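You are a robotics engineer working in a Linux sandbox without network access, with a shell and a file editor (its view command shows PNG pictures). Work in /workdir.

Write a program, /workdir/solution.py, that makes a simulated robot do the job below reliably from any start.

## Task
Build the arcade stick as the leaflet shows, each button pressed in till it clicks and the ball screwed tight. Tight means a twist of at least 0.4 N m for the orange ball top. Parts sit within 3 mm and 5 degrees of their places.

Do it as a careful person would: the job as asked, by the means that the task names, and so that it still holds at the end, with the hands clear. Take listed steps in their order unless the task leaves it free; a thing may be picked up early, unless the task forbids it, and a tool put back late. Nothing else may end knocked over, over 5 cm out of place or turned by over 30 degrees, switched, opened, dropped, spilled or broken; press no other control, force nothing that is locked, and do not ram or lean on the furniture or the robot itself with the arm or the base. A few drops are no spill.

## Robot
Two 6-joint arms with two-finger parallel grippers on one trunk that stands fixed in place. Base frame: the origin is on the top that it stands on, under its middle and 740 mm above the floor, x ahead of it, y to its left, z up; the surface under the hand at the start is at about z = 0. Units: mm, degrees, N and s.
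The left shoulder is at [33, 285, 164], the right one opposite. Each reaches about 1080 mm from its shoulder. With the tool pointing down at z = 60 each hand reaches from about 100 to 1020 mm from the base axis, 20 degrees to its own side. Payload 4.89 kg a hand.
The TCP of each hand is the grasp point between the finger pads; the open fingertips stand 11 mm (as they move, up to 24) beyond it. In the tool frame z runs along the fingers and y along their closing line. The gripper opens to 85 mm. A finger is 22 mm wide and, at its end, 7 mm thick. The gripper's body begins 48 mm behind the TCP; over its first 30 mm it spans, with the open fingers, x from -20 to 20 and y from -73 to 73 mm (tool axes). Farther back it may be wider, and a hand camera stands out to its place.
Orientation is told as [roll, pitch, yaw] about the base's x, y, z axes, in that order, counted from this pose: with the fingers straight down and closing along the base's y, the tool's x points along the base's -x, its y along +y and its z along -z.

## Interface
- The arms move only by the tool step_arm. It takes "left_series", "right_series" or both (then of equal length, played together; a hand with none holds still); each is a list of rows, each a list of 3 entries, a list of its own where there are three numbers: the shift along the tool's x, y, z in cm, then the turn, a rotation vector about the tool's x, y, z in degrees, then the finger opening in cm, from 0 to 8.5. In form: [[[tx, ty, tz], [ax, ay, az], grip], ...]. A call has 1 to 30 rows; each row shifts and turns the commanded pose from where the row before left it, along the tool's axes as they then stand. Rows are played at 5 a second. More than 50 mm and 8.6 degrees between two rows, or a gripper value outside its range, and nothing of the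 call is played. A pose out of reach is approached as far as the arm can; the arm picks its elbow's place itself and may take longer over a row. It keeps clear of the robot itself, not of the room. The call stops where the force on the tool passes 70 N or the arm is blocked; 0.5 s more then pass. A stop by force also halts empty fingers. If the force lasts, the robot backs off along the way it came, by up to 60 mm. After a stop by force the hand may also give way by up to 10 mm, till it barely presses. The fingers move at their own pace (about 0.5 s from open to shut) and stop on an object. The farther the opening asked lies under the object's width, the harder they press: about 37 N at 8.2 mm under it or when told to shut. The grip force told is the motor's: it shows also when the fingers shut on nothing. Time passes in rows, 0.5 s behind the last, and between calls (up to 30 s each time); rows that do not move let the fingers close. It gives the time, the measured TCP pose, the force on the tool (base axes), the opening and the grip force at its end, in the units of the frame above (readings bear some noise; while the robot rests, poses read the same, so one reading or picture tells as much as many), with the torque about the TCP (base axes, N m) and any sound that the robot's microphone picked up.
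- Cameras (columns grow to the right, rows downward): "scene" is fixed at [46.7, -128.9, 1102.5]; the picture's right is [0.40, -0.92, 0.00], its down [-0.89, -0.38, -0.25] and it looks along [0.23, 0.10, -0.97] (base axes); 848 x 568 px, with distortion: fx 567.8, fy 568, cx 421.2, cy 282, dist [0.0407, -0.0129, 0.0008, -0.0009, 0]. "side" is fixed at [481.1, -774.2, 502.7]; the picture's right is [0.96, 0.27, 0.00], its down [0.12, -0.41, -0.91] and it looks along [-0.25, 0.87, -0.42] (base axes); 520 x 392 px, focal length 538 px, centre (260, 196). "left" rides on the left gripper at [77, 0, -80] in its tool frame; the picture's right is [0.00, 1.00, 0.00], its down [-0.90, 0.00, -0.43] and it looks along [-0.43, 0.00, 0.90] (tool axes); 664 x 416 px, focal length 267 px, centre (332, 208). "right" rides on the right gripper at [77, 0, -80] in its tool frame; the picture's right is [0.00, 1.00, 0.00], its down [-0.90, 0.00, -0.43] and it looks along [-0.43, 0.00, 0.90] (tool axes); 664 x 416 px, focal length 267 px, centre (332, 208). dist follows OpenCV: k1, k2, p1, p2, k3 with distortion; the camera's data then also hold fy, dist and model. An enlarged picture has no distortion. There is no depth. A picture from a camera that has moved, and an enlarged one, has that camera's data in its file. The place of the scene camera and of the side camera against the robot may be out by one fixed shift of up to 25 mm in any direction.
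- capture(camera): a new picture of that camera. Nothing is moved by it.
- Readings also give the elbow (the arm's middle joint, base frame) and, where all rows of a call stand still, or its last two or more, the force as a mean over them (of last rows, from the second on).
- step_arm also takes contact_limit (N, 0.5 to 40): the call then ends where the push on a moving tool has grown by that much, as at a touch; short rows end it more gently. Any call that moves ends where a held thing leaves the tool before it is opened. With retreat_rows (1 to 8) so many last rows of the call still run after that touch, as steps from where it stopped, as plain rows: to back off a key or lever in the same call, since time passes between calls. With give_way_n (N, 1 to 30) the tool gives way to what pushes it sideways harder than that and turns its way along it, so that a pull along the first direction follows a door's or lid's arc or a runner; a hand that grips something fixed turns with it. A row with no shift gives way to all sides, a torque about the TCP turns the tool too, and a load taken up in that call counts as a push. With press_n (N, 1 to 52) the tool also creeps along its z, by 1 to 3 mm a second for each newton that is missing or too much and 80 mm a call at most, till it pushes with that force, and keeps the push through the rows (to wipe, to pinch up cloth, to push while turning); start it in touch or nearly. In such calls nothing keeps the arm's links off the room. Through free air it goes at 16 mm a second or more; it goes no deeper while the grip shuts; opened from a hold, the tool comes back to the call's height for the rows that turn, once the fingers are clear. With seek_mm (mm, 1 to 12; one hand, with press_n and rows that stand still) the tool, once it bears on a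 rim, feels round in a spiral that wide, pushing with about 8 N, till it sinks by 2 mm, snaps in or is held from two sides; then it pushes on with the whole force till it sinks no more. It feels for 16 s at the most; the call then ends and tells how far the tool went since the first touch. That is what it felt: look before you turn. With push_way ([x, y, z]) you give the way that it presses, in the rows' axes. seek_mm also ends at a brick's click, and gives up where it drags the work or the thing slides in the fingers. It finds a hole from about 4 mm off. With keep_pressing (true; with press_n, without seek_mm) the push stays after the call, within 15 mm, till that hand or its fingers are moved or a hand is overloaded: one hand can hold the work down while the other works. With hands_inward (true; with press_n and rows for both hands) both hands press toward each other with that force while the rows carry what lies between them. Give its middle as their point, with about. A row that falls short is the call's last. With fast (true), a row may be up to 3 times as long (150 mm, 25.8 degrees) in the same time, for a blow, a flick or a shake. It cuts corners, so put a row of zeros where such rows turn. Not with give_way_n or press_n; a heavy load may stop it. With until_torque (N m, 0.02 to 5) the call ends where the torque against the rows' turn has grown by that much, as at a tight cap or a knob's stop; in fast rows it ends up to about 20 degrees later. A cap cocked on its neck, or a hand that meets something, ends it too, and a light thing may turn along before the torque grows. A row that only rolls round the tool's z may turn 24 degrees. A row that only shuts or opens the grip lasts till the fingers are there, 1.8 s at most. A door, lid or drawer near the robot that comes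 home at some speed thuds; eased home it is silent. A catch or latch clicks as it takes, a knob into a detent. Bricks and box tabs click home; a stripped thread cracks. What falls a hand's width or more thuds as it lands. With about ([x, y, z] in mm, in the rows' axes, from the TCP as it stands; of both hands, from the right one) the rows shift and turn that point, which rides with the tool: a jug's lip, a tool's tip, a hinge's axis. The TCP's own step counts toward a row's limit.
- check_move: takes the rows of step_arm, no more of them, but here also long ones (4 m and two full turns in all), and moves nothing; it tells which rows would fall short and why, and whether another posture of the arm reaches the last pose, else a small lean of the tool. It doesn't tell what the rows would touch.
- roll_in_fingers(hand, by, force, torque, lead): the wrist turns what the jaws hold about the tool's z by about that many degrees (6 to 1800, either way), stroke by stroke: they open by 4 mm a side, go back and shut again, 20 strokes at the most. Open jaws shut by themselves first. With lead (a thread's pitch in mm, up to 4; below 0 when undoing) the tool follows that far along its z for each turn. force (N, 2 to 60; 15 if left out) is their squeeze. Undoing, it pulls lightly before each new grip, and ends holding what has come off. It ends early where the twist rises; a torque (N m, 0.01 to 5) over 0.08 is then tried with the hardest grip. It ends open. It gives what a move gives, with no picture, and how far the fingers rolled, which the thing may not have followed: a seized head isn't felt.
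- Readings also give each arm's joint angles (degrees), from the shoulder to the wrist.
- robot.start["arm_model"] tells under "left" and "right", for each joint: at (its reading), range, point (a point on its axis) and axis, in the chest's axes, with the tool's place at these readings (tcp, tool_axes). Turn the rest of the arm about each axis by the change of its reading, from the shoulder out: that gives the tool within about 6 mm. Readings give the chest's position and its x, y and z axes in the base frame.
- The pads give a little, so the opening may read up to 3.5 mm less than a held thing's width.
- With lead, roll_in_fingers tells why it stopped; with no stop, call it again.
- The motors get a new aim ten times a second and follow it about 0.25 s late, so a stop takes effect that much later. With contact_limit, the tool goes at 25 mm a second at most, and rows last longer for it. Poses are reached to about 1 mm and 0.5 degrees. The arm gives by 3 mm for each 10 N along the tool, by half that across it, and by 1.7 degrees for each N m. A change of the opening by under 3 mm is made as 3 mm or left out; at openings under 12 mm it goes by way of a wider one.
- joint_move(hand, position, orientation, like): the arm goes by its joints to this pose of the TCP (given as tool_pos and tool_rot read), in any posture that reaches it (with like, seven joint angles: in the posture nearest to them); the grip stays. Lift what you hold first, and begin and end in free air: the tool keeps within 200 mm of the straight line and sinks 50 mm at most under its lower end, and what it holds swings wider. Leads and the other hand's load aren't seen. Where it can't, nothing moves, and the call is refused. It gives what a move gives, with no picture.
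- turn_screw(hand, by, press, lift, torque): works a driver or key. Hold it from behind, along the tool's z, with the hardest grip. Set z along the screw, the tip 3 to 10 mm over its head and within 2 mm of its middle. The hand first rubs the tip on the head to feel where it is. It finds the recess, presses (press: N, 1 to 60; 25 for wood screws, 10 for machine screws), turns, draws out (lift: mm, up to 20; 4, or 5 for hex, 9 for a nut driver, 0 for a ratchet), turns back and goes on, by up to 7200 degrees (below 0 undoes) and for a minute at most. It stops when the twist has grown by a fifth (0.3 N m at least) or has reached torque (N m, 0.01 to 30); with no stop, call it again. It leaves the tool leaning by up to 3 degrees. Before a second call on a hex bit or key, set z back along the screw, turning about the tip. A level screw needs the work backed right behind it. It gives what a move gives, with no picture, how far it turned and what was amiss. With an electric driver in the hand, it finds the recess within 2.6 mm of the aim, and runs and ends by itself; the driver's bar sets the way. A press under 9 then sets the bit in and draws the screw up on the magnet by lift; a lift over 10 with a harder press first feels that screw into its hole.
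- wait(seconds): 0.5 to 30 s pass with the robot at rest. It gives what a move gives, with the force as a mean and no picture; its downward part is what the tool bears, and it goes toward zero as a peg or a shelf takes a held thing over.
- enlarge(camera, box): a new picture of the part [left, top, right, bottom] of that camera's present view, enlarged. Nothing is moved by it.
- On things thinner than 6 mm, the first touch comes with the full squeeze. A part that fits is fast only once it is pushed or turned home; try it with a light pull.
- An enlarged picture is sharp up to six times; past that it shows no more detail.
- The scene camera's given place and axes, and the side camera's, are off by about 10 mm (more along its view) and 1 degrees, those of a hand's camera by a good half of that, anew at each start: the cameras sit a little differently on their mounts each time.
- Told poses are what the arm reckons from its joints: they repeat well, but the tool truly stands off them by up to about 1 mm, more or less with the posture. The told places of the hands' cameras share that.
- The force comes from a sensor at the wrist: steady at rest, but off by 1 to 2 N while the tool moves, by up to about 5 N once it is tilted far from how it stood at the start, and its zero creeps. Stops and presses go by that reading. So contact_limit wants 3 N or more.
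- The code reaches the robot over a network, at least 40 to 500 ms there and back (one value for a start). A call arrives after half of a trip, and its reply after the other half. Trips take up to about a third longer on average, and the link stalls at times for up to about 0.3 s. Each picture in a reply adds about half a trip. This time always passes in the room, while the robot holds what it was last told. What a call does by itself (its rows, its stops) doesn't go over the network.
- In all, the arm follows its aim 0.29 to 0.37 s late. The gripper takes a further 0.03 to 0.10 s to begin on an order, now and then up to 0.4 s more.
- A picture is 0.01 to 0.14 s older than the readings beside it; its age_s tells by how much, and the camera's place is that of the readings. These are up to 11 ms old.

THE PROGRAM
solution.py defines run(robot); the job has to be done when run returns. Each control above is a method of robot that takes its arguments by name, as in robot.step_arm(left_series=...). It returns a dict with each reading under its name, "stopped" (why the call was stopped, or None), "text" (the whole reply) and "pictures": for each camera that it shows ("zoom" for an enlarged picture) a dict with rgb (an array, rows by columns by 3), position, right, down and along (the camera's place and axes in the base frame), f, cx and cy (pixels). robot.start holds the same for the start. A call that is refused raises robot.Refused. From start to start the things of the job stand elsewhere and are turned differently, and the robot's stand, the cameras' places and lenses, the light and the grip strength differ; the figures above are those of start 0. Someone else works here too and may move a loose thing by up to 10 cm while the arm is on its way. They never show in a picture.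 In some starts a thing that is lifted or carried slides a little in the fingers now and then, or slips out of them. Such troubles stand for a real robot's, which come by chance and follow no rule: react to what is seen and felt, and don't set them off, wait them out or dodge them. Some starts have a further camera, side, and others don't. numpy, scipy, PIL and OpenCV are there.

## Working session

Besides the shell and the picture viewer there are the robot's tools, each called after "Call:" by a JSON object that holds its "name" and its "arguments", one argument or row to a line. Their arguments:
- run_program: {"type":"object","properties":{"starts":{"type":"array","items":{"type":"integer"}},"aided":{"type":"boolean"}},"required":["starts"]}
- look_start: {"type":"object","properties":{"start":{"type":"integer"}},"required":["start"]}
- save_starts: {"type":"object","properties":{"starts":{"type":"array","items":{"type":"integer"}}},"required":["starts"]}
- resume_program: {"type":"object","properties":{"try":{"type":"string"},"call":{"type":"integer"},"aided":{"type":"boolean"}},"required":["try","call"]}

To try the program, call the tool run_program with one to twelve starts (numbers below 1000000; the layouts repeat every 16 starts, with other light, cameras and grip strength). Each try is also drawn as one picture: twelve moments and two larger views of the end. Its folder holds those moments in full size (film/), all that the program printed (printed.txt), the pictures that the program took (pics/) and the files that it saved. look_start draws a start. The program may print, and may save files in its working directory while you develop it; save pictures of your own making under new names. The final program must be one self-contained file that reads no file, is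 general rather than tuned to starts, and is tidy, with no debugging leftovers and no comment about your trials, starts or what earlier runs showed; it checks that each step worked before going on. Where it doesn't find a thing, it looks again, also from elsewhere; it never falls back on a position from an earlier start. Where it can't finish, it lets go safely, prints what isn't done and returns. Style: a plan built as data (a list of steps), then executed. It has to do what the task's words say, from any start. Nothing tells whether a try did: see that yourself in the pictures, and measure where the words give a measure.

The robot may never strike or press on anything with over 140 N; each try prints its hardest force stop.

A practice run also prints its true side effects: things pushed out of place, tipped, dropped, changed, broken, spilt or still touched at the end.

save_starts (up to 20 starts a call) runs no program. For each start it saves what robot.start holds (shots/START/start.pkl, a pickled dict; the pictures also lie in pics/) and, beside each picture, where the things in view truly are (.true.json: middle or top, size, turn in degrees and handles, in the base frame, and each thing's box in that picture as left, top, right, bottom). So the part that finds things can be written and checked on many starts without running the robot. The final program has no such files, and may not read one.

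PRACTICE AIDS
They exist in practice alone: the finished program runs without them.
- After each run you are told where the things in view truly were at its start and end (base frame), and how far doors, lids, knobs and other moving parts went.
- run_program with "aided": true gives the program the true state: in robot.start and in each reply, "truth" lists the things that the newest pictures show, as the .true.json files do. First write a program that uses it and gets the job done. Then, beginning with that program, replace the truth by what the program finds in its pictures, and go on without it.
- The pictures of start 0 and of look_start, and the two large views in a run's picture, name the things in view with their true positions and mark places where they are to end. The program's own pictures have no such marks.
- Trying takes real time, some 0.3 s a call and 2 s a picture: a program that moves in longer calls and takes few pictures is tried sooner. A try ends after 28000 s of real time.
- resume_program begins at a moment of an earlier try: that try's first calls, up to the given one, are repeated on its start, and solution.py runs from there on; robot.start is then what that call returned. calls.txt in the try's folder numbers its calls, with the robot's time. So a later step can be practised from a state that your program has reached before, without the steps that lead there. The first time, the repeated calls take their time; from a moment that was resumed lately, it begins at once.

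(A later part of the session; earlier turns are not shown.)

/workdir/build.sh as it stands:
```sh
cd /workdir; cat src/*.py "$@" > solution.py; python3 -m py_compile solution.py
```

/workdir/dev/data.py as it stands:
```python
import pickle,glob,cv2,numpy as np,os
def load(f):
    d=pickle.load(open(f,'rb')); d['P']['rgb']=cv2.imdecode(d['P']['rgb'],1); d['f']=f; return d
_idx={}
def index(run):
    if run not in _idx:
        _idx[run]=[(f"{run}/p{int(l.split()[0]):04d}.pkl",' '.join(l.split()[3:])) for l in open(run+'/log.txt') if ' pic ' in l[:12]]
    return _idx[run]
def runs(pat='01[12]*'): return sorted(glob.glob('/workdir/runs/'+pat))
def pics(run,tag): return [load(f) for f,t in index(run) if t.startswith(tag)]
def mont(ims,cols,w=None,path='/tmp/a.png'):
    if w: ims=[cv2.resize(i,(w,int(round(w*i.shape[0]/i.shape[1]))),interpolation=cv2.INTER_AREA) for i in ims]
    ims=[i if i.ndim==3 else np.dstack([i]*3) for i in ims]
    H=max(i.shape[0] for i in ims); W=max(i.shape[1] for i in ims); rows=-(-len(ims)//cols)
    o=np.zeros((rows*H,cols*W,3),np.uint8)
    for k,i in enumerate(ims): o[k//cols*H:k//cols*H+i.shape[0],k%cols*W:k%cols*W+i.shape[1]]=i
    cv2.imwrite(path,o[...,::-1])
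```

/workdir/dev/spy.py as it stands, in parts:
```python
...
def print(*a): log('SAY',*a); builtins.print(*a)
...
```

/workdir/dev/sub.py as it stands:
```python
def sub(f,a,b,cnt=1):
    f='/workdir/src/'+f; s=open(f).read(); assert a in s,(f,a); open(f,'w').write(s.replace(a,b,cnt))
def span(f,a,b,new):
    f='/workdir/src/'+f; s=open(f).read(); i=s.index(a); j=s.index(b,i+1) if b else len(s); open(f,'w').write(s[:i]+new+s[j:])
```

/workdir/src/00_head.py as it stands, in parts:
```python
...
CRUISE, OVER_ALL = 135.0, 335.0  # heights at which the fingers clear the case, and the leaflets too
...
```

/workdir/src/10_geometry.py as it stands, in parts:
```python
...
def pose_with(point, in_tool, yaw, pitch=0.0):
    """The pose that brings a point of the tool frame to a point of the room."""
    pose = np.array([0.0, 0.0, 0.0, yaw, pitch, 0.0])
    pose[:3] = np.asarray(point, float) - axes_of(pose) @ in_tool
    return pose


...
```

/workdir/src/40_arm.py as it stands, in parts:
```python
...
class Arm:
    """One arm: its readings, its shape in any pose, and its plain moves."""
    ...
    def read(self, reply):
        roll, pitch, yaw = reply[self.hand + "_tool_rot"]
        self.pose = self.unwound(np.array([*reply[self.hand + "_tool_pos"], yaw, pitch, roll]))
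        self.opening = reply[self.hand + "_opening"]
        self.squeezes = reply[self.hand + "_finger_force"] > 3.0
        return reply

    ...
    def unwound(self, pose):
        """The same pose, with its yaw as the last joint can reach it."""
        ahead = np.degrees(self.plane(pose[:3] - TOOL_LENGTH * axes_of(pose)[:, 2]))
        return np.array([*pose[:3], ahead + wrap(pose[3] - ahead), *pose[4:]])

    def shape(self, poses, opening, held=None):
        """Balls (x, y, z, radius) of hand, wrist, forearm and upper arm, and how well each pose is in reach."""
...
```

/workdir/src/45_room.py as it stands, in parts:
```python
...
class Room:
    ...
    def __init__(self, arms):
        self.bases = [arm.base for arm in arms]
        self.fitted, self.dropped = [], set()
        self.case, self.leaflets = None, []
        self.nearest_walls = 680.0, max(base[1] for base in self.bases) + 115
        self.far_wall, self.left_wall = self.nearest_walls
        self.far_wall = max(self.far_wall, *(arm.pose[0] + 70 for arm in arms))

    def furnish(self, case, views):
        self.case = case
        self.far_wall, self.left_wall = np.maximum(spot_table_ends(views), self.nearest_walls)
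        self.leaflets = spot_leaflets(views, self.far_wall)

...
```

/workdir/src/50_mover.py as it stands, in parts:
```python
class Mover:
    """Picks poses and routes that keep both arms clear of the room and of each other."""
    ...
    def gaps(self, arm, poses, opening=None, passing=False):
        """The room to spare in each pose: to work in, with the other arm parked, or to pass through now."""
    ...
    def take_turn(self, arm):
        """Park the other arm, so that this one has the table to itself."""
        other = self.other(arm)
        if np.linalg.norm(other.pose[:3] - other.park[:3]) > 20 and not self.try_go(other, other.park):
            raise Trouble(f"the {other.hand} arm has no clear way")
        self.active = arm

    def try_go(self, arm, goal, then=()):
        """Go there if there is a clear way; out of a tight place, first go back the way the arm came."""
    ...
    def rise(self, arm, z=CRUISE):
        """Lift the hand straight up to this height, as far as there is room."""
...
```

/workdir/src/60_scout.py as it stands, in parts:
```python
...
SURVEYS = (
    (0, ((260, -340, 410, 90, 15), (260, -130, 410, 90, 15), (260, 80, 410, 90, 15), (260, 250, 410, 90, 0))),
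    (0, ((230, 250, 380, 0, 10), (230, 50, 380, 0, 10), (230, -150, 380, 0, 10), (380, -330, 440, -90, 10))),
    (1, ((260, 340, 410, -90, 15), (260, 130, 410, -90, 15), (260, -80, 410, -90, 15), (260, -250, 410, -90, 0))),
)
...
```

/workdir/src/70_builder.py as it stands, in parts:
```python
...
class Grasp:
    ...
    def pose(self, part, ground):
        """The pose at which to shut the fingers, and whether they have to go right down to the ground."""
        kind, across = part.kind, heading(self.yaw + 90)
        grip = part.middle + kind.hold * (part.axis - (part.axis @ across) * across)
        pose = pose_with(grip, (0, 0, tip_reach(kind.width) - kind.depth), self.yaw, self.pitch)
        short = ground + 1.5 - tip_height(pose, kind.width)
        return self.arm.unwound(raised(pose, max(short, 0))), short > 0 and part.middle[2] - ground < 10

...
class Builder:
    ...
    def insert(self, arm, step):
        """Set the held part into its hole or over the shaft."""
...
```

```bash
cd /workdir; cat runs/040_start47/log.txt | cut -c1-200; cat > /tmp/t16.py <<'EOF'
import sys; sys.path.insert(0,'/workdir/dev')
from off import *
exec(open('/workdir/src/60_scout.py').read())
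class R: pass
def fake_move(s,*poses,**k): s.pose=np.array(poses[-1],float); return {'stopped':None}
Arm.move=fake_move; Arm.can_reach=lambda s,p:True
for f in sorted(glob.glob('/workdir/shots/*/start.pkl'),key=lambda f:int(f.split('/')[-2])%16):
    n=f.split('/')[-2]; r=R(); r.start=pickle.load(open(f,'rb')); m=Mover(r)
    g0=[int(m.gaps(a,a.pose,passing=True)[0]) for a in m.arms]
    for a in m.arms: m.rise(a,OVER_ALL)
    z=[int(a.pose[2]) for a in m.arms]; g=[int(m.gaps(a,a.pose,passing=True)[0]) for a in m.arms]
    a=m.arms[0]; lp=m.arms[1].pose.round()
    try:
        m.take_turn(a); ok=sum(m.try_go(a,a.unwound(pose_with(s[:3],a.camera.place,*s[3:]))) for s in SURVEYS[0][1])
    except Trouble as t: ok='FAIL'
    if ok!=4 or min(z)<330 or min(g)<3: print(n,int(n)%16,m.arms[1].base[:2].round(),lp[:4],g0,z,g,ok)
EOF
python3 /tmp/t16.py
```

```text
  1 r step 2 t 1.2 [606.5, -122.0, 335.1] [0.0, 0.0, 0.0] F [-0.1, 0.2, -0.6] Tz -0.01 op 85.1 0.1
SAY Stopped: the left arm has no clear way. Not done: red button, red button, yellow button, yellow button, blue button, blue button, white button, sleeve, washer, ball top.
304 0 [ 60. 420.] [529. 185. 355.  -0.] [-1, 7] [335, 354] [-1, 7] 4
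2 2 [ 60. 420.] [551. 104. 335.   0.] [-2, 7] [335, 335] [-2, 7] 4
307 3 [ 60. 420.] [583. 242. 335.  -0.] [-2, 7] [335, 335] [-2, 7] 4
4 4 [ 60. 420.] [526. 192. 335.  -0.] [-2, 7] [335, 335] [-2, 7] 4
37 5 [ 60. 420.] [628. 259. 335.  -0.] [6, -2] [335, 335] [6, -2] 4
309 5 [ 60. 420.] [619. 166. 335.   0.] [7, -2] [346, 335] [7, -2] 4
311 7 [ 60. 420.] [526. 195. 353.   0.] [-2, 7] [341, 352] [-2, 7] 4
25 9 [ 60. 420.] [561. 194. 340.   0.] [-2, 7] [335, 340] [-2, 7] 4
26 10 [ 60. 420.] [544. 136. 335.   0.] [-1, 7] [343, 335] [-1, 7] 4
10 10 [ 60. 420.] [468.  82. 341.  -0.] [-2, 7] [335, 340] [-2, 7] 4
11 11 [ 60. 420.] [555.  81. 343.  -0.] [-1, 6] [335, 343] [-1, 6] 4
300 12 [ 60. 420.] [569. 371. 341.  -0.] [-4, -9] [335, 341] [6, -9] 4
301 13 [ 60. 420.] [544. 281. 361.  -0.] [-2, 7] [335, 360] [-2, 7] 4
63 15 [ 60. 420.] [500. 411. 335.  -0.] [7, -34] [335, 335] [7, -34] FAIL
303 15 [ 60. 420.] [622. 359. 335.  -0.] [7, -1] [335, 335] [7, -1] 4
15 15 [ 60. 420.] [464. 389. 358.  -0.] [7, -16] [335, 357] [7, -16] FAIL
47 15 [ 60. 420.] [466. 393. 337.  -0.] [1, -19] [335, 337] [1, -19] FAIL
```

```bash
cd /workdir; cat > /tmp/e.py <<'EOF'
exec(open('dev/sub.py').read())
span('45_room.py','        self.nearest_walls =','\n    def furnish','''        self.nearest_walls = 680.0, max(base[1] for base in self.bases) + 115
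        balls = np.vstack([part[0] for arm in arms for part in arm.shape(arm.pose[None], arm.opening)[:4]])
        filled = (balls[:, :2] + balls[:, 3:]).max(axis=0)  # no wall stands where the arms already are
        self.far_wall, self.left_wall = np.maximum(self.nearest_walls, filled + 5)
''')
EOF
python3 /tmp/e.py; sed -i 's/if ok!=4 or min(z)<330 or min(g)<3:/if ok!=4 or min(z)<330 or min(g)<-3:/' /tmp/t16.py; python3 /tmp/t16.py; grep -h learn_room runs/0[23]*/log.txt | awk '{print $(NF-1), $NF}' | sort | uniq -c | tr '\n' ';'
```

```text
304 0 [ 60. 420.] [529. 185. 355.  -0.] [-5, 7] [335, 354] [-5, 7] 4
2 2 [ 60. 420.] [551. 104. 335.   0.] [-5, 7] [335, 335] [-5, 7] 4
307 3 [ 60. 420.] [583. 242. 335.  -0.] [-5, 7] [335, 335] [-5, 7] 4
4 4 [ 60. 420.] [526. 192. 335.  -0.] [-5, 7] [335, 335] [-5, 7] 4
37 5 [ 60. 420.] [628. 259. 335.  -0.] [6, -5] [335, 335] [6, -5] 4
309 5 [ 60. 420.] [619. 166. 335.   0.] [7, -5] [346, 335] [7, -5] 4
311 7 [ 60. 420.] [526. 195. 353.   0.] [-5, 7] [341, 352] [-5, 7] 4
25 9 [ 60. 420.] [561. 194. 340.   0.] [-5, 7] [335, 340] [-5, 7] 4
26 10 [ 60. 420.] [544. 136. 335.   0.] [-5, 7] [343, 335] [-5, 7] 4
10 10 [ 60. 420.] [468.  82. 341.  -0.] [-5, 7] [335, 340] [-5, 7] 4
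11 11 [ 60. 420.] [555.  81. 343.  -0.] [-5, 6] [335, 343] [-5, 6] 4
300 12 [ 60. 420.] [569. 371. 341.  -0.] [-4, -5] [335, 341] [6, -5] 4
301 13 [ 60. 420.] [544. 281. 361.  -0.] [-5, 7] [335, 360] [-5, 7] 4
63 15 [ 60. 420.] [500. 411. 335.  -0.] [7, -5] [335, 335] [7, -5] 4
303 15 [ 60. 420.] [622. 359. 335.  -0.] [7, -5] [335, 335] [7, -5] 4
15 15 [ 60. 420.] [464. 389. 358.  -0.] [7, -5] [335, 357] [7, -5] 4
47 15 [ 60. 420.] [466. 393. 337.  -0.] [1, -5] [335, 337] [1, -5] 4
      1 684.00 535.00;      1 684.00 537.00;      4 684.00 585.00;      3 684.00 588.00;      1 687.00 534.80;      3 690.00 537.00;      1 729.00 537.00;      1 729.00 639.00;      1 732.00 535.00;      1 732.00 535.10;     10 732.00 537.00;      4 732.00 540.00;      1 732.00 543.00;      1 732.00 588.00;      3 732.00 636.00;      5 732.00 639.00;      4 735.00 534.90;      2 735.00 535.00;      1 735.00 535.10;      1 735.00 535.20;     17 735.00 537.00;      2 735.00 540.00;      1 735.00 588.00;      6 735.00 636.00;      1 735.00 639.00;      1 738.00 535.10;      1 738.00 535.20;      6 738.00 537.00;      2 738.00 540.00;      2 738.00 639.00;
```

```bash
cd /workdir; sed -i 's/filled + 5)/filled + 12)/' src/45_room.py; python3 /tmp/t16.py; ./build.sh dev/spy.py
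```

```text
(no output)
```

Call:
{"name": "run_program", "arguments": {
  "starts": [124,125,126,127,143,140,137,138,128,129,130,131]
}}

```text
start 124: the program ran to its end; ended at 880 s after 566 calls; force stops 0; side effects: none; picture: runs/042_start124/film.png
truly, at the start (base frame, mm): lever sleeve middle [429.0, 183.0, 15.0], turned 86.0 degrees; dust washer middle [325.0, 316.0, 23.0], turned -94.0 degrees; small white button middle [161.0, 260.0, 15.0], turned 24.0 degrees; orange ball top middle [295.0, 437.0, 17.0], turned 65.0 degrees; red arcade button middle [7.0, -103.0, 15.0], turned -6.0 degrees; red arcade button middle [297.0, -193.0, 15.0], turned 77.0 degrees; yellow arcade button middle [248.0, -111.0, 15.0], turned 143.0 degrees; yellow arcade button middle [445.0, -15.0, 15.0], turned -22.0 degrees; blue arcade button middle [116.0, -184.0, 15.0], turned -154.0 degrees; blue arcade button middle [427.0, 123.0, 15.0], turned 27.0 degrees; arcade stick leaflet middle [595.0, 5.0, 133.0], turned -88.0 degrees; brass nut middle [375.0, -290.0, 6.0], turned -90.0 degrees; brass nut middle [375.0, -345.0, 6.0], turned -90.0 degrees; key switch middle [292.0, -265.0, 13.0], turned -90.0 degrees; peg board middle [325.0, 316.0, 13.0], turned -94.0 degrees; key switch middle [292.0, -305.0, 13.0], turned -90.0 degrees
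truly, at the end (base frame, mm): lever sleeve middle [293.0, 168.0, 67.0], turned 91.0 degrees; dust washer middle [293.0, 168.0, 53.0], turned -94.0 degrees; small white button middle [349.0, 123.0, 45.0], turned 25.0 degrees; orange ball top middle [293.0, 168.0, 98.0], turned 26.0 degrees; red arcade button middle [258.0, 74.0, 45.0], turned -55.0 degrees; red arcade button middle [301.0, 74.0, 45.0], turned 80.0 degrees; yellow arcade button middle [267.0, 33.0, 45.0], turned 110.0 degrees; yellow arcade button middle [310.0, 33.0, 45.0], turned -21.0 degrees; blue arcade button middle [267.0, -8.0, 45.0], turned -150.0 degrees; blue arcade button middle [310.0, -8.0, 45.0], turned 42.0 degrees; arcade stick case middle [298.0, 86.0, 46.0], turned -89.0 degrees; peg board middle [325.0, 316.0, 13.0], turned -94.0 degrees; arcade stick leaflet middle [595.0, 5.0, 133.0], turned -88.0 degrees
yellow button: the yellow button is no longer where it was
The arcade stick is built.

start 125: the program ran to its end; ended at 757 s after 559 calls; force stops 0; side effects: none; picture: runs/042_start125/film.png
truly, at the start (base frame, mm): lever sleeve middle [129.0, 170.0, 15.0], turned -96.0 degrees; dust washer middle [249.0, 250.0, 23.0], turned -110.0 degrees; small white button middle [414.0, 192.0, 15.0], turned 25.0 degrees; orange ball top middle [372.0, 259.0, 17.0], turned 18.0 degrees; red arcade button middle [402.0, -183.0, 15.0], turned -39.0 degrees; red arcade button middle [422.0, 39.0, 15.0], turned -175.0 degrees; yellow arcade button middle [232.0, -168.0, 15.0], turned 20.0 degrees; yellow arcade button middle [93.0, -155.0, 15.0], turned 167.0 degrees; blue arcade button middle [418.0, -40.0, 15.0], turned 18.0 degrees; blue arcade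 button middle [88.0, -19.0, 15.0], turned -15.0 degrees; arcade stick leaflet middle [570.0, 17.0, 133.0], turned -90.0 degrees; brass nut middle [325.0, -340.0, 6.0], turned -90.0 degrees; brass nut middle [325.0, -395.0, 6.0], turned -90.0 degrees; keypad leaflet middle [554.0, -560.0, 133.0], turned -90.0 degrees; key switch middle [242.0, -315.0, 13.0], turned -90.0 degrees; key switch middle [242.0, -355.0, 13.0], turned -90.0 degrees
truly, at the end (base frame, mm): lever sleeve middle [245.0, 117.0, 67.0], turned -94.0 degrees; dust washer middle [245.0, 117.0, 53.0], turned -85.0 degrees; small white button middle [301.0, 71.0, 45.0], turned 30.0 degrees; orange ball top middle [245.0, 117.0, 98.0], turned -29.0 degrees; red arcade button middle [210.0, 23.0, 45.0], turned -35.0 degrees; red arcade button middle [253.0, 23.0, 45.0], turned -172.0 degrees; yellow arcade button middle [261.0, -18.0, 45.0], turned 19.0 degrees; yellow arcade button middle [218.0, -18.0, 45.0], turned 170.0 degrees; blue arcade button middle [218.0, -59.0, 45.0], turned 17.0 degrees; blue arcade button middle [261.0, -59.0, 45.0], turned -34.0 degrees; arcade stick case middle [249.0, 35.0, 46.0], turned -90.0 degrees; peg board middle [249.0, 250.0, 13.0], turned -110.0 degrees; arcade stick leaflet middle [570.0, 17.0, 133.0], turned -90.0 degrees
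yellow button: the yellow button is no longer where it was
The arcade stick is built.

start 126: the program ran to its end; ended at 723 s after 507 calls; force stops 0; side effects: none; picture: runs/042_start126/film.png
truly, at the start (base frame, mm): lever sleeve middle [443.0, 57.0, 15.0], turned -101.0 degrees; dust washer middle [293.0, 283.0, 23.0], turned -102.0 degrees; small white button middle [104.0, 77.0, 15.0], turned 116.0 degrees; orange ball top middle [254.0, 171.0, 17.0], turned -58.0 degrees; red arcade button middle [270.0, -213.0, 15.0], turned 21.0 degrees; red arcade button middle [460.0, 2.0, 15.0], turned 62.0 degrees; yellow arcade button middle [77.0, -266.0, 15.0], turned 143.0 degrees; yellow arcade button middle [439.0, -85.0, 15.0], turned -96.0 degrees; blue arcade button middle [333.0, -258.0, 15.0], turned -7.0 degrees; blue arcade button middle [259.0, -287.0, 15.0], turned 123.0 degrees; arcade stick leaflet middle [611.0, -41.0, 133.0], turned -93.0 degrees; keypad leaflet middle [604.0, -610.0, 133.0], turned -90.0 degrees; brass nut middle [375.0, -445.0, 6.0], turned -90.0 degrees; brass nut middle [375.0, -390.0, 6.0], turned -90.0 degrees; switch plate middle [413.0, -610.0, 17.0], turned -90.0 degrees; arcade stick case middle [300.0, -15.0, 46.0], turned -90.0 degrees
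truly, at the end (base frame, mm): lever sleeve middle [295.0, 67.0, 67.0], turned -90.0 degrees; dust washer middle [295.0, 67.0, 53.0], turned -85.0 degrees; small white button middle [351.0, 21.0, 45.0], turned 119.0 degrees; orange ball top middle [295.0, 67.0, 98.0], turned -28.0 degrees; red arcade button middle [302.0, -27.0, 45.0], turned 58.0 degrees; red arcade button middle [259.0, -27.0, 45.0], turned 61.0 degrees; yellow arcade button middle [268.0, -68.0, 45.0], turned -101.0 degrees; yellow arcade button middle [311.0, -68.0, 45.0], turned -98.0 degrees; blue arcade button middle [268.0, -109.0, 45.0], turned -12.0 degrees; blue arcade button middle [311.0, -109.0, 45.0], turned 124.0 degrees; arcade stick case middle [299.0, -15.0, 46.0], turned -90.0 degrees; peg board middle [293.0, 283.0, 13.0], turned -102.0 degrees; arcade stick leaflet middle [611.0, -41.0, 133.0], turned -93.0 degrees
The arcade stick is built.

start 127: the program ran to its end; ended at 1039 s after 625 calls; force stops 0; side effects: none; picture: runs/042_start127/film.png
truly, at the start (base frame, mm): lever sleeve middle [98.0, 201.0, 15.0], turned -46.0 degrees; dust washer middle [309.0, 279.0, 23.0], turned -85.0 degrees; small white button middle [463.0, 148.0, 15.0], turned 81.0 degrees; orange ball top middle [160.0, 333.0, 17.0], turned -12.0 degrees; red arcade button middle [444.0, -41.0, 15.0], turned -89.0 degrees; red arcade button middle [294.0, -197.0, 15.0], turned 103.0 degrees; yellow arcade button middle [160.0, -87.0, 15.0], turned -133.0 degrees; yellow arcade button middle [364.0, -172.0, 15.0], turned 17.0 degrees; blue arcade button middle [78.0, 70.0, 15.0], turned 113.0 degrees; blue arcade button middle [149.0, -27.0, 15.0], turned 180.0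 degrees; arcade stick leaflet middle [593.0, 97.0, 133.0], turned -89.0 degrees; peg board middle [309.0, 279.0, 13.0], turned -85.0 degrees; brass nut middle [375.0, -340.0, 6.0], turned -90.0 degrees; arcade stick case middle [300.0, 35.0, 46.0], turned -90.0 degrees
truly, at the end (base frame, mm): lever sleeve middle [294.0, 117.0, 67.0], turned -60.0 degrees; dust washer middle [295.0, 117.0, 53.0], turned -83.0 degrees; small white button middle [351.0, 71.0, 45.0], turned 80.0 degrees; orange ball top middle [295.0, 117.0, 98.0], turned -159.0 degrees; red arcade button middle [259.0, 23.0, 45.0], turned -87.0 degrees; red arcade button middle [302.0, 23.0, 45.0], turned 101.0 degrees; yellow arcade button middle [311.0, -18.0, 45.0], turned -131.0 degrees; yellow arcade button middle [268.0, -18.0, 45.0], turned 14.0 degrees; blue arcade button middle [268.0, -59.0, 45.0], turned 123.0 degrees; blue arcade button middle [311.0, -59.0, 45.0], turned 135.0 degrees; arcade stick case middle [299.0, 35.0, 46.0], turned -90.0 degrees; peg board middle [309.0, 279.0, 13.0], turned -85.0 degrees; arcade stick leaflet middle [593.0, 97.0, 133.0], turned -89.0 degrees
sleeve: the sleeve did not go in
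ball top: the ball top is no longer where it was
The arcade stick is built.

start 143: the program ran to its end; ended at 971 s after 591 calls; force stops 0; side effects: none; picture: runs/042_start143/film.png
truly, at the start (base frame, mm): lever sleeve middle [98.0, 201.0, 15.0], turned -46.0 degrees; dust washer middle [309.0, 279.0, 23.0], turned -85.0 degrees; small white button middle [463.0, 148.0, 15.0], turned 81.0 degrees; orange ball top middle [160.0, 333.0, 17.0], turned -12.0 degrees; red arcade button middle [444.0, -41.0, 15.0], turned -89.0 degrees; red arcade button middle [294.0, -197.0, 15.0], turned 103.0 degrees; yellow arcade button middle [160.0, -87.0, 15.0], turned -133.0 degrees; yellow arcade button middle [364.0, -172.0, 15.0], turned 17.0 degrees; blue arcade button middle [78.0, 70.0, 15.0], turned 113.0 degrees; blue arcade button middle [149.0, -27.0, 15.0], turned 180.0 degrees; arcade stick leaflet middle [593.0, 97.0, 133.0], turned -89.0 degrees; arcade stick case middle [300.0, 35.0, 46.0], turned -90.0 degrees; brass nut middle [375.0, -340.0, 6.0], turned -90.0 degrees; key switch middle [292.0, -315.0, 13.0], turned -90.0 degrees; peg board middle [309.0, 279.0, 13.0], turned -85.0 degrees; brass nut middle [375.0, -395.0, 6.0], turned -90.0 degrees
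truly, at the end (base frame, mm): lever sleeve middle [294.0, 117.0, 67.0], turned -61.0 degrees; dust washer middle [294.0, 116.0, 53.0], turned -83.0 degrees; small white button middle [350.0, 72.0, 45.0], turned 79.0 degrees; orange ball top middle [294.0, 117.0, 98.0], turned -61.0 degrees; red arcade button middle [302.0, 23.0, 45.0], turned -89.0 degrees; red arcade button middle [259.0, 23.0, 45.0], turned 101.0 degrees; yellow arcade button middle [310.0, -18.0, 45.0], turned -176.0 degrees; yellow arcade button middle [267.0, -18.0, 45.0], turned 14.0 degrees; blue arcade button middle [268.0, -59.0, 45.0], turned 147.0 degrees; blue arcade button middle [311.0, -59.0, 45.0], turned 135.0 degrees; arcade stick case middle [299.0, 35.0, 46.0], turned -89.0 degrees; peg board middle [309.0, 279.0, 13.0], turned -85.0 degrees; arcade stick leaflet middle [593.0, 97.0, 133.0], turned -89.0 degrees
The arcade stick is built.

start 140: the program ran to its end; ended at 953 s after 636 calls; force stops 0; side effects: none; picture: runs/042_start140/film.png
truly, at the start (base frame, mm): lever sleeve middle [429.0, 183.0, 15.0], turned 86.0 degrees; dust washer middle [325.0, 316.0, 23.0], turned -94.0 degrees; small white button middle [161.0, 260.0, 15.0], turned 24.0 degrees; orange ball top middle [295.0, 437.0, 17.0], turned 65.0 degrees; red arcade button middle [7.0, -103.0, 15.0], turned -6.0 degrees; red arcade button middle [297.0, -193.0, 15.0], turned 77.0 degrees; yellow arcade button middle [248.0, -111.0, 15.0], turned 143.0 degrees; yellow arcade button middle [445.0, -15.0, 15.0], turned -22.0 degrees; blue arcade button middle [116.0, -184.0, 15.0], turned -154.0 degrees; blue arcade button middle [427.0, 123.0, 15.0], turned 27.0 degrees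; arcade stick leaflet middle [595.0, 5.0, 133.0], turned -88.0 degrees; peg board middle [325.0, 316.0, 13.0], turned -94.0 degrees; brass nut middle [375.0, -290.0, 6.0], turned -90.0 degrees; brass nut middle [375.0, -345.0, 6.0], turned -90.0 degrees; key switch middle [292.0, -265.0, 13.0], turned -90.0 degrees; arcade stick case middle [300.0, 85.0, 46.0], turned -90.0 degrees
truly, at the end (base frame, mm): lever sleeve middle [295.0, 167.0, 67.0], turned 88.0 degrees; dust washer middle [295.0, 167.0, 53.0], turned -95.0 degrees; small white button middle [351.0, 121.0, 45.0], turned 25.0 degrees; orange ball top middle [295.0, 167.0, 98.0], turned 62.0 degrees; red arcade button middle [259.0, 73.0, 45.0], turned -55.0 degrees; red arcade button middle [302.0, 73.0, 45.0], turned 79.0 degrees; yellow arcade button middle [268.0, 32.0, 45.0], turned 113.0 degrees; yellow arcade button middle [311.0, 32.0, 45.0], turned -22.0 degrees; blue arcade button middle [268.0, -9.0, 45.0], turned -151.0 degrees; blue arcade button middle [311.0, -9.0, 45.0], turned 11.0 degrees; arcade stick case middle [299.0, 85.0, 46.0], turned -90.0 degrees; peg board middle [325.0, 316.0, 13.0], turned -94.0 degrees; arcade stick leaflet middle [595.0, 5.0, 133.0], turned -88.0 degrees
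ball top: the ball top slipped out of the fingers
The arcade stick is built.

start 137: the program ran to its end; ended at 887 s after 597 calls; force stops 0; side effects: none; picture: runs/042_start137/film.png
truly, at the start (base frame, mm): lever sleeve middle [176.0, 192.0, 15.0], turned 138.0 degrees; dust washer middle [302.0, 264.0, 23.0], turned -62.0 degrees; small white button middle [375.0, 158.0, 15.0], turned 76.0 degrees; orange ball top middle [448.0, 238.0, 17.0], turned -108.0 degrees; red arcade button middle [165.0, -176.0, 15.0], turned 117.0 degrees; red arcade button middle [440.0, 103.0, 15.0], turned 174.0 degrees; yellow arcade button middle [251.0, -218.0, 15.0], turned -34.0 degrees; yellow arcade button middle [98.0, -250.0, 15.0], turned -153.0 degrees; blue arcade button middle [332.0, -208.0, 15.0], turned 54.0 degrees; blue arcade button middle [91.0, -29.0, 15.0], turned 103.0 degrees; brass nut middle [375.0, -390.0, 6.0], turned -90.0 degrees; brass nut middle [375.0, -445.0, 6.0], turned -90.0 degrees; arcade stick leaflet middle [576.0, -8.0, 133.0], turned -90.0 degrees; keypad leaflet middle [604.0, -610.0, 133.0], turned -90.0 degrees; key switch middle [292.0, -365.0, 13.0], turned -90.0 degrees; key switch middle [292.0, -405.0, 13.0], turned -90.0 degrees
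truly, at the end (base frame, mm): lever sleeve middle [295.0, 66.0, 67.0], turned 118.0 degrees; dust washer middle [295.0, 67.0, 53.0], turned -106.0 degrees; small white button middle [351.0, 21.0, 45.0], turned 2.0 degrees; orange ball top middle [295.0, 67.0, 98.0], turned -140.0 degrees; red arcade button middle [259.0, -27.0, 45.0], turned 119.0 degrees; red arcade button middle [302.0, -27.0, 45.0], turned 146.0 degrees; yellow arcade button middle [311.0, -68.0, 45.0], turned -33.0 degrees; yellow arcade button middle [268.0, -68.0, 45.0], turned -140.0 degrees; blue arcade button middle [311.0, -109.0, 45.0], turned 102.0 degrees; blue arcade button middle [268.0, -109.0, 45.0], turned 102.0 degrees; arcade stick case middle [299.0, -15.0, 46.0], turned -90.0 degrees; peg board middle [302.0, 264.0, 13.0], turned -62.0 degrees; arcade stick leaflet middle [576.0, -8.0, 133.0], turned -90.0 degrees
blue button: the blue button is no longer where it was
The arcade stick is built.

start 138: the program ran to its end; ended at 782 s after 535 calls; force stops 0; side effects: none; picture: runs/042_start138/film.png
truly, at the start (base frame, mm): lever sleeve middle [151.0, 94.0, 15.0], turned -21.0 degrees; dust washer middle [310.0, 235.0, 23.0], turned -90.0 degrees; small white button middle [308.0, 335.0, 15.0], turned 104.0 degrees; orange ball top middle [200.0, 162.0, 17.0], turned 26.0 degrees; red arcade button middle [293.0, -285.0, 15.0], turned -132.0 degrees; red arcade button middle [159.0, -15.0, 15.0], turned -64.0 degrees; yellow arcade button middle [98.0, -238.0, 15.0], turned -65.0 degrees; yellow arcade button middle [544.0, -227.0, 15.0], turned 84.0 degrees; blue arcade button middle [281.0, -200.0, 15.0], turned 103.0 degrees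; blue arcade button middle [362.0, -262.0, 15.0], turned -41.0 degrees; arcade stick leaflet middle [522.0, 43.0, 133.0], turned -89.0 degrees; brass nut middle [375.0, -390.0, 6.0], turned -90.0 degrees; brass nut middle [375.0, -445.0, 6.0], turned -90.0 degrees; key switch middle [292.0, -365.0, 13.0], turned -90.0 degrees; key switch middle [292.0, -405.0, 13.0], turned -90.0 degrees; keypad leaflet middle [604.0, -610.0, 133.0], turned -90.0 degrees
truly, at the end (base frame, mm): lever sleeve middle [294.0, 66.0, 67.0], turned -31.0 degrees; dust washer middle [294.0, 66.0, 53.0], turned -90.0 degrees; small white button middle [351.0, 20.0, 45.0], turned 102.0 degrees; orange ball top middle [294.0, 66.0, 98.0], turned 5.0 degrees; red arcade button middle [260.0, -29.0, 45.0], turned -129.0 degrees; red arcade button middle [303.0, -28.0, 45.0], turned -107.0 degrees; yellow arcade button middle [311.0, -69.0, 45.0], turned -64.0 degrees; yellow arcade button middle [268.0, -70.0, 45.0], turned 102.0 degrees; blue arcade button middle [311.0, -110.0, 45.0], turned 178.0 degrees; blue arcade button middle [268.0, -111.0, 45.0], turned -33.0 degrees; arcade stick case middle [299.0, -16.0, 46.0], turned -89.0 degrees; peg board middle [310.0, 235.0, 13.0], turned -90.0 degrees; arcade stick leaflet middle [522.0, 43.0, 133.0], turned -89.0 degrees
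The arcade stick is built.

start 128: the program ran to its end; ended at 769 s after 527 calls; force stops 0; side effects: none; picture: runs/042_start128/film.png
truly, at the start (base frame, mm): lever sleeve middle [427.0, 174.0, 15.0], turned 111.0 degrees; dust washer middle [297.0, 354.0, 23.0], turned -88.0 degrees; small white button middle [97.0, 116.0, 15.0], turned -126.0 degrees; orange ball top middle [233.0, 444.0, 17.0], turned -169.0 degrees; red arcade button middle [258.0, -115.0, 15.0], turned -64.0 degrees; red arcade button middle [267.0, -196.0, 15.0], turned -107.0 degrees; yellow arcade button middle [381.0, -230.0, 15.0], turned 19.0 degrees; yellow arcade button middle [197.0, -86.0, 15.0], turned 170.0 degrees; blue arcade button middle [425.0, -115.0, 15.0], turned -49.0 degrees; blue arcade button middle [86.0, -138.0, 15.0], turned -104.0 degrees; arcade stick leaflet middle [592.0, 25.0, 133.0], turned -84.0 degrees; brass nut middle [375.0, -290.0, 6.0], turned -90.0 degrees; brass nut middle [375.0, -345.0, 6.0], turned -90.0 degrees; keypad leaflet middle [604.0, -510.0, 133.0], turned -90.0 degrees; key switch middle [292.0, -265.0, 13.0], turned -90.0 degrees; key switch middle [292.0, -305.0, 13.0], turned -90.0 degrees
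truly, at the end (base frame, mm): lever sleeve middle [294.0, 168.0, 67.0], turned 117.0 degrees; dust washer middle [294.0, 168.0, 53.0], turned -86.0 degrees; small white button middle [350.0, 123.0, 45.0], turned -123.0 degrees; orange ball top middle [294.0, 168.0, 98.0], turned 157.0 degrees; red arcade button middle [302.0, 74.0, 45.0], turned -60.0 degrees; red arcade button middle [259.0, 74.0, 45.0], turned -102.0 degrees; yellow arcade button middle [267.0, 33.0, 45.0], turned 19.0 degrees; yellow arcade button middle [310.0, 33.0, 45.0], turned 143.0 degrees; blue arcade button middle [310.0, -8.0, 45.0], turned -50.0 degrees; blue arcade button middle [267.0, -8.0, 45.0], turned -100.0 degrees; arcade stick case middle [298.0, 86.0, 46.0], turned -89.0 degrees; peg board middle [297.0, 354.0, 13.0], turned -88.0 degrees; arcade stick leaflet middle [592.0, 25.0, 133.0], turned -84.0 degrees
The arcade stick is built.

start 129: the program ran to its end; ended at 1030 s after 555 calls; force stops 0; side effects: none; picture: runs/042_start129/film.png
truly, at the start (base frame, mm): lever sleeve middle [178.0, -98.0, 15.0], turned -130.0 degrees; dust washer middle [321.0, 263.0, 23.0], turned -83.0 degrees; small white button middle [363.0, 175.0, 15.0], turned 71.0 degrees; orange ball top middle [438.0, 77.0, 17.0], turned -98.0 degrees; red arcade button middle [157.0, 67.0, 15.0], turned -2.0 degrees; red arcade button middle [203.0, -190.0, 15.0], turned -99.0 degrees; yellow arcade button middle [391.0, -250.0, 15.0], turned -174.0 degrees; yellow arcade button middle [178.0, -342.0, 15.0], turned -36.0 degrees; blue arcade button middle [61.0, -171.0, 15.0], turned -75.0 degrees; blue arcade button middle [273.0, -212.0, 15.0], turned 29.0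 degrees; keypad leaflet middle [604.0, -610.0, 133.0], turned -90.0 degrees; arcade stick leaflet middle [591.0, -57.0, 133.0], turned -87.0 degrees; brass nut middle [375.0, -445.0, 6.0], turned -90.0 degrees; brass nut middle [375.0, -390.0, 6.0], turned -90.0 degrees; switch plate middle [413.0, -610.0, 17.0], turned -90.0 degrees; board rest middle [375.0, -610.0, 7.0], turned -90.0 degrees
truly, at the end (base frame, mm): lever sleeve middle [295.0, 66.0, 67.0], turned -150.0 degrees; dust washer middle [295.0, 66.0, 53.0], turned -81.0 degrees; small white button middle [351.0, 21.0, 45.0], turned 130.0 degrees; orange ball top middle [295.0, 67.0, 98.0], turned 152.0 degrees; red arcade button middle [302.0, -27.0, 45.0], turned 11.0 degrees; red arcade button middle [259.0, -27.0, 45.0], turned -147.0 degrees; yellow arcade button middle [310.0, -68.0, 45.0], turned -169.0 degrees; yellow arcade button middle [267.0, -68.0, 45.0], turned 83.0 degrees; blue arcade button middle [267.0, -109.0, 45.0], turned -79.0 degrees; blue arcade button middle [310.0, -109.0, 45.0], turned 56.0 degrees; arcade stick case middle [299.0, -15.0, 46.0], turned -90.0 degrees; peg board middle [321.0, 263.0, 13.0], turned -83.0 degrees; arcade stick leaflet middle [591.0, -57.0, 133.0], turned -87.0 degrees
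sleeve: the sleeve did not go in
The arcade stick is built.

start 130: the program ran to its end; ended at 763 s after 496 calls; force stops 0; side effects: none; picture: runs/042_start130/film.png
truly, at the start (base frame, mm): lever sleeve middle [429.0, 69.0, 15.0], turned -94.0 degrees; dust washer middle [304.0, 214.0, 23.0], turned -90.0 degrees; small white button middle [167.0, 201.0, 15.0], turned 2.0 degrees; orange ball top middle [373.0, 285.0, 17.0], turned 143.0 degrees; red arcade button middle [323.0, -272.0, 15.0], turned 40.0 degrees; red arcade button middle [398.0, -248.0, 15.0], turned -109.0 degrees; yellow arcade button middle [146.0, -158.0, 15.0], turned -79.0 degrees; yellow arcade button middle [425.0, 2.0, 15.0], turned -112.0 degrees; blue arcade button middle [101.0, -35.0, 15.0], turned 179.0 degrees; blue arcade button middle [141.0, 47.0, 15.0], turned -142.0 degrees; arcade stick leaflet middle [583.0, 111.0, 133.0], turned -93.0 degrees; brass nut middle [375.0, -390.0, 6.0], turned -90.0 degrees; peg board middle [304.0, 214.0, 13.0], turned -90.0 degrees; arcade stick case middle [300.0, -15.0, 46.0], turned -90.0 degrees; brass nut middle [375.0, -445.0, 6.0], turned -90.0 degrees; keypad leaflet middle [604.0, -610.0, 133.0], turned -90.0 degrees
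truly, at the end (base frame, mm): lever sleeve middle [293.0, 66.0, 67.0], turned -90.0 degrees; dust washer middle [294.0, 65.0, 53.0], turned -44.0 degrees; small white button middle [350.0, 20.0, 45.0], turned 3.0 degrees; orange ball top middle [294.0, 66.0, 98.0], turned 56.0 degrees; red arcade button middle [259.0, -28.0, 45.0], turned 38.0 degrees; red arcade button middle [302.0, -28.0, 45.0], turned -107.0 degrees; yellow arcade button middle [310.0, -69.0, 45.0], turned -77.0 degrees; yellow arcade button middle [267.0, -69.0, 45.0], turned -111.0 degrees; blue arcade button middle [267.0, -110.0, 45.0], turned 34.0 degrees; blue arcade button middle [310.0, -110.0, 45.0], turned -111.0 degrees; arcade stick case middle [298.0, -16.0, 46.0], turned -89.0 degrees; peg board middle [304.0, 214.0, 13.0], turned -90.0 degrees; arcade stick leaflet middle [583.0, 111.0, 133.0], turned -93.0 degrees
The arcade stick is built.

start 131: the program ran to its end; ended at 910 s after 535 calls; force stops 0; side effects: none; picture: runs/042_start131/film.png
truly, at the start (base frame, mm): lever sleeve middle [441.0, 184.0, 15.0], turned -16.0 degrees; dust washer middle [253.0, 250.0, 23.0], turned -89.0 degrees; small white button middle [332.0, 343.0, 15.0], turned -100.0 degrees; orange ball top middle [433.0, 52.0, 17.0], turned -131.0 degrees; red arcade button middle [164.0, 34.0, 15.0], turned -3.0 degrees; red arcade button middle [420.0, -22.0, 15.0], turned -85.0 degrees; yellow arcade button middle [418.0, -180.0, 15.0], turned 74.0 degrees; yellow arcade button middle [338.0, -290.0, 15.0], turned -94.0 degrees; blue arcade button middle [150.0, -261.0, 15.0], turned 42.0 degrees; blue arcade button middle [166.0, -81.0, 15.0], turned -35.0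 degrees; arcade stick leaflet middle [579.0, 44.0, 133.0], turned -91.0 degrees; brass nut middle [375.0, -390.0, 6.0], turned -90.0 degrees; key switch middle [292.0, -365.0, 13.0], turned -90.0 degrees; brass nut middle [375.0, -445.0, 6.0], turned -90.0 degrees; key switch middle [292.0, -405.0, 13.0], turned -90.0 degrees; arcade stick case middle [300.0, -15.0, 46.0], turned -90.0 degrees
truly, at the end (base frame, mm): lever sleeve middle [295.0, 67.0, 67.0], turned -60.0 degrees; dust washer middle [295.0, 66.0, 53.0], turned -88.0 degrees; small white button middle [351.0, 21.0, 45.0], turned -102.0 degrees; orange ball top middle [295.0, 67.0, 98.0], turned 154.0 degrees; red arcade button middle [303.0, -27.0, 45.0], turned 29.0 degrees; red arcade button middle [260.0, -27.0, 45.0], turned -82.0 degrees; yellow arcade button middle [311.0, -68.0, 45.0], turned 72.0 degrees; yellow arcade button middle [268.0, -68.0, 45.0], turned -95.0 degrees; blue arcade button middle [268.0, -109.0, 45.0], turned 34.0 degrees; blue arcade button middle [311.0, -109.0, 45.0], turned -33.0 degrees; arcade stick case middle [300.0, -15.0, 46.0], turned -90.0 degrees; peg board middle [253.0, 250.0, 13.0], turned -89.0 degrees; arcade stick leaflet middle [579.0, 44.0, 133.0], turned -91.0 degrees
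yellow button: the yellow button is no longer where it was
The arcade stick is built.
```

```bash
cd /workdir && ls && cat build.sh && cat st.sh && ./st.sh 042_start127 sleeve | head -120
```

```text
__pycache__
build.sh
dev
lg.sh
mont.py
pics
pr.sh
runs
shots
show_truth.py
solution.py
src
st.sh
start0
sum.sh
cd /workdir; cat src/*.py "$@" > solution.py; python3 -m py_compile solution.py
# st.sh RUN STEPNAME [n] : compact call log of one step
awk -v s="STEP $2" 'index($0,"STEP")==1{f=(index($0,s)==1)} f' /workdir/runs/$1/log.txt | grep -vE " pic |fit_case|measure_case|recognise" | grep -E "${4:-^#|SAY|contact|seek|press_n|roll|heard}" | sed -E 's/^# ([a-z_]+) .*-> (None )?/\1 /; s/ t [0-9.]+//; s/ Tz [-0-9.]+//; s/the (right|left) tool went since the first touch/went/; s/stopped in row . \((right|left) hand\)//; s/; the commanded.*//; s/contact_limit/cl/; s/, /,/g' | cut -c1-190 | head -${3:-40}
inspect <sleeve [ 97.  201.4  12.9] ax[ -3   3 100] fit0.80> 
  367 r step 2 cl=8 [96.4,201.3,69.6] [0.0,0.2,0.1] F [0.0,0.0,0.7] op 26.5 0.1
approach <right yaw0 p0 turn0> 
  370 r step 4 cl=5 [98.4,200.8,34.2] [0.0,-0.3,0.1] F [0.5,0.3,0.2] op 26.5 0.1
pick <right yaw0 p0 turn0> <sleeve [-0.5  0.  21.4] ax[   3    3 -100] fit0.82>
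check_hold <sleeve [-0.5  0.2 23.6] ax[   3    3 -100] fit0.93>
  377 r step 1 cl=8 [295.0,117.1,141.8] [0.2,0.0,0.1] F [0.0,0.1,0.3] op 12.0 30.3
check_hold <sleeve [-0.5  0.2 23.8] ax[   3    3 -100] fit0.93>
fit_hole [ 0.4 -0.1] 1.00 
measure_hole 
  382 r step 9 cl=4 [295.5,116.2,125.4] [-0.1,1.6,0.7] F [0.3,0.2,1.1] op 12.0 30.5 LIMIT
  383 r step 3 press_n=5 seek_mm=2.5 [295.9,117.2,116.2] [-0.6,0.6,0.6] F [0.7,0.1,1.4] op 12.0 30.9 went: [0.5,0.8,-9.0] : it sank and bears again,or is held from two sides
  385 r step 1 cl=8 [295.6,116.9,141.8] [0.0,0.2,0.2] F [0.6,0.4,0.2] op 12.0 30.7
check_hold <sleeve [-0.4 -0.2 22. ] ax[  -5    0 -100] fit1.00>
fit_hole [ 0.4 -0.2] 1.00 
measure_hole 
  390 r step 9 cl=4 [294.3,117.8,115.4] [0.1,-3.4,0.2] F [1.2,-0.2,0.5] op 12.0 30.5 LIMIT
  391 r step 3 press_n=5 seek_mm=2.5 [296.5,117.2,86.4] [-0.2,-1.2,0.2] F [-0.1,-0.1,1.0] op 12.0 30.7 went: [2.3,-0.4,-28.9] : it sank and bears again,or is held from two sides
check_hold <sleeve [-0.4 -0.2 22.1] ax[  -5    0 -100] fit1.00>
  397 r step 11 cl=5 [373.8,390.6,51.9] [0.2,-3.2,0.1] F [-0.2,0.5,0.5] op 12.0 30.3
  398 r step 5 cl=3 [373.5,390.5,34.2] [0.2,-3.1,-0.4] F [0.1,0.8,0.8] op 12.0 30.6 LIMIT
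put_down 
SAY sleeve: the sleeve did not go in
at_seat 
inspect <sleeve [373.4 390.4  15.2] ax[  0   0 100] fit1.00> 
calibrate True [-0.5  1.9 -0.7  0.2 -0.4 -0.1]
  443 l step 2 cl=8 [373.4,390.4,70.8] [0.5,0.1,0.0] F [-0.5,0.0,0.4] op 26.5 0.1
approach <left yaw0 p0 turn0> 
  446 l step 4 cl=5 [375.1,390.6,36.6] [0.0,0.0,0.0] F [-0.2,-0.5,-0.2] op 26.5 0.1
pick <left yaw0 p0 turn0> <sleeve [ 0.5  0.  21.4] ax[   0    0 -100] fit0.99>
check_hold <sleeve [ 0.5  0.2 21. ] ax[   0    0 -100] fit1.00>
  453 l step 1 cl=8 [297.0,116.9,139.0] [0.0,-0.2,-0.5] F [0.0,-0.6,0.1] op 12.0 24.7
check_hold <sleeve [ 0.5  0.2 21. ] ax[   0    0 -100] fit1.00>
fit_hole [-0.3  0.1] 1.00 
measure_hole 
  458 l step 9 cl=4 [296.7,116.9,88.6] [0.1,-0.1,-0.5] F [0.2,-0.2,0.3] op 12.0 25.2
insert 
at_seat <sleeve [-4.1 82.1 68. ] ax[  0   0 100] fit0.84> 
build 
```

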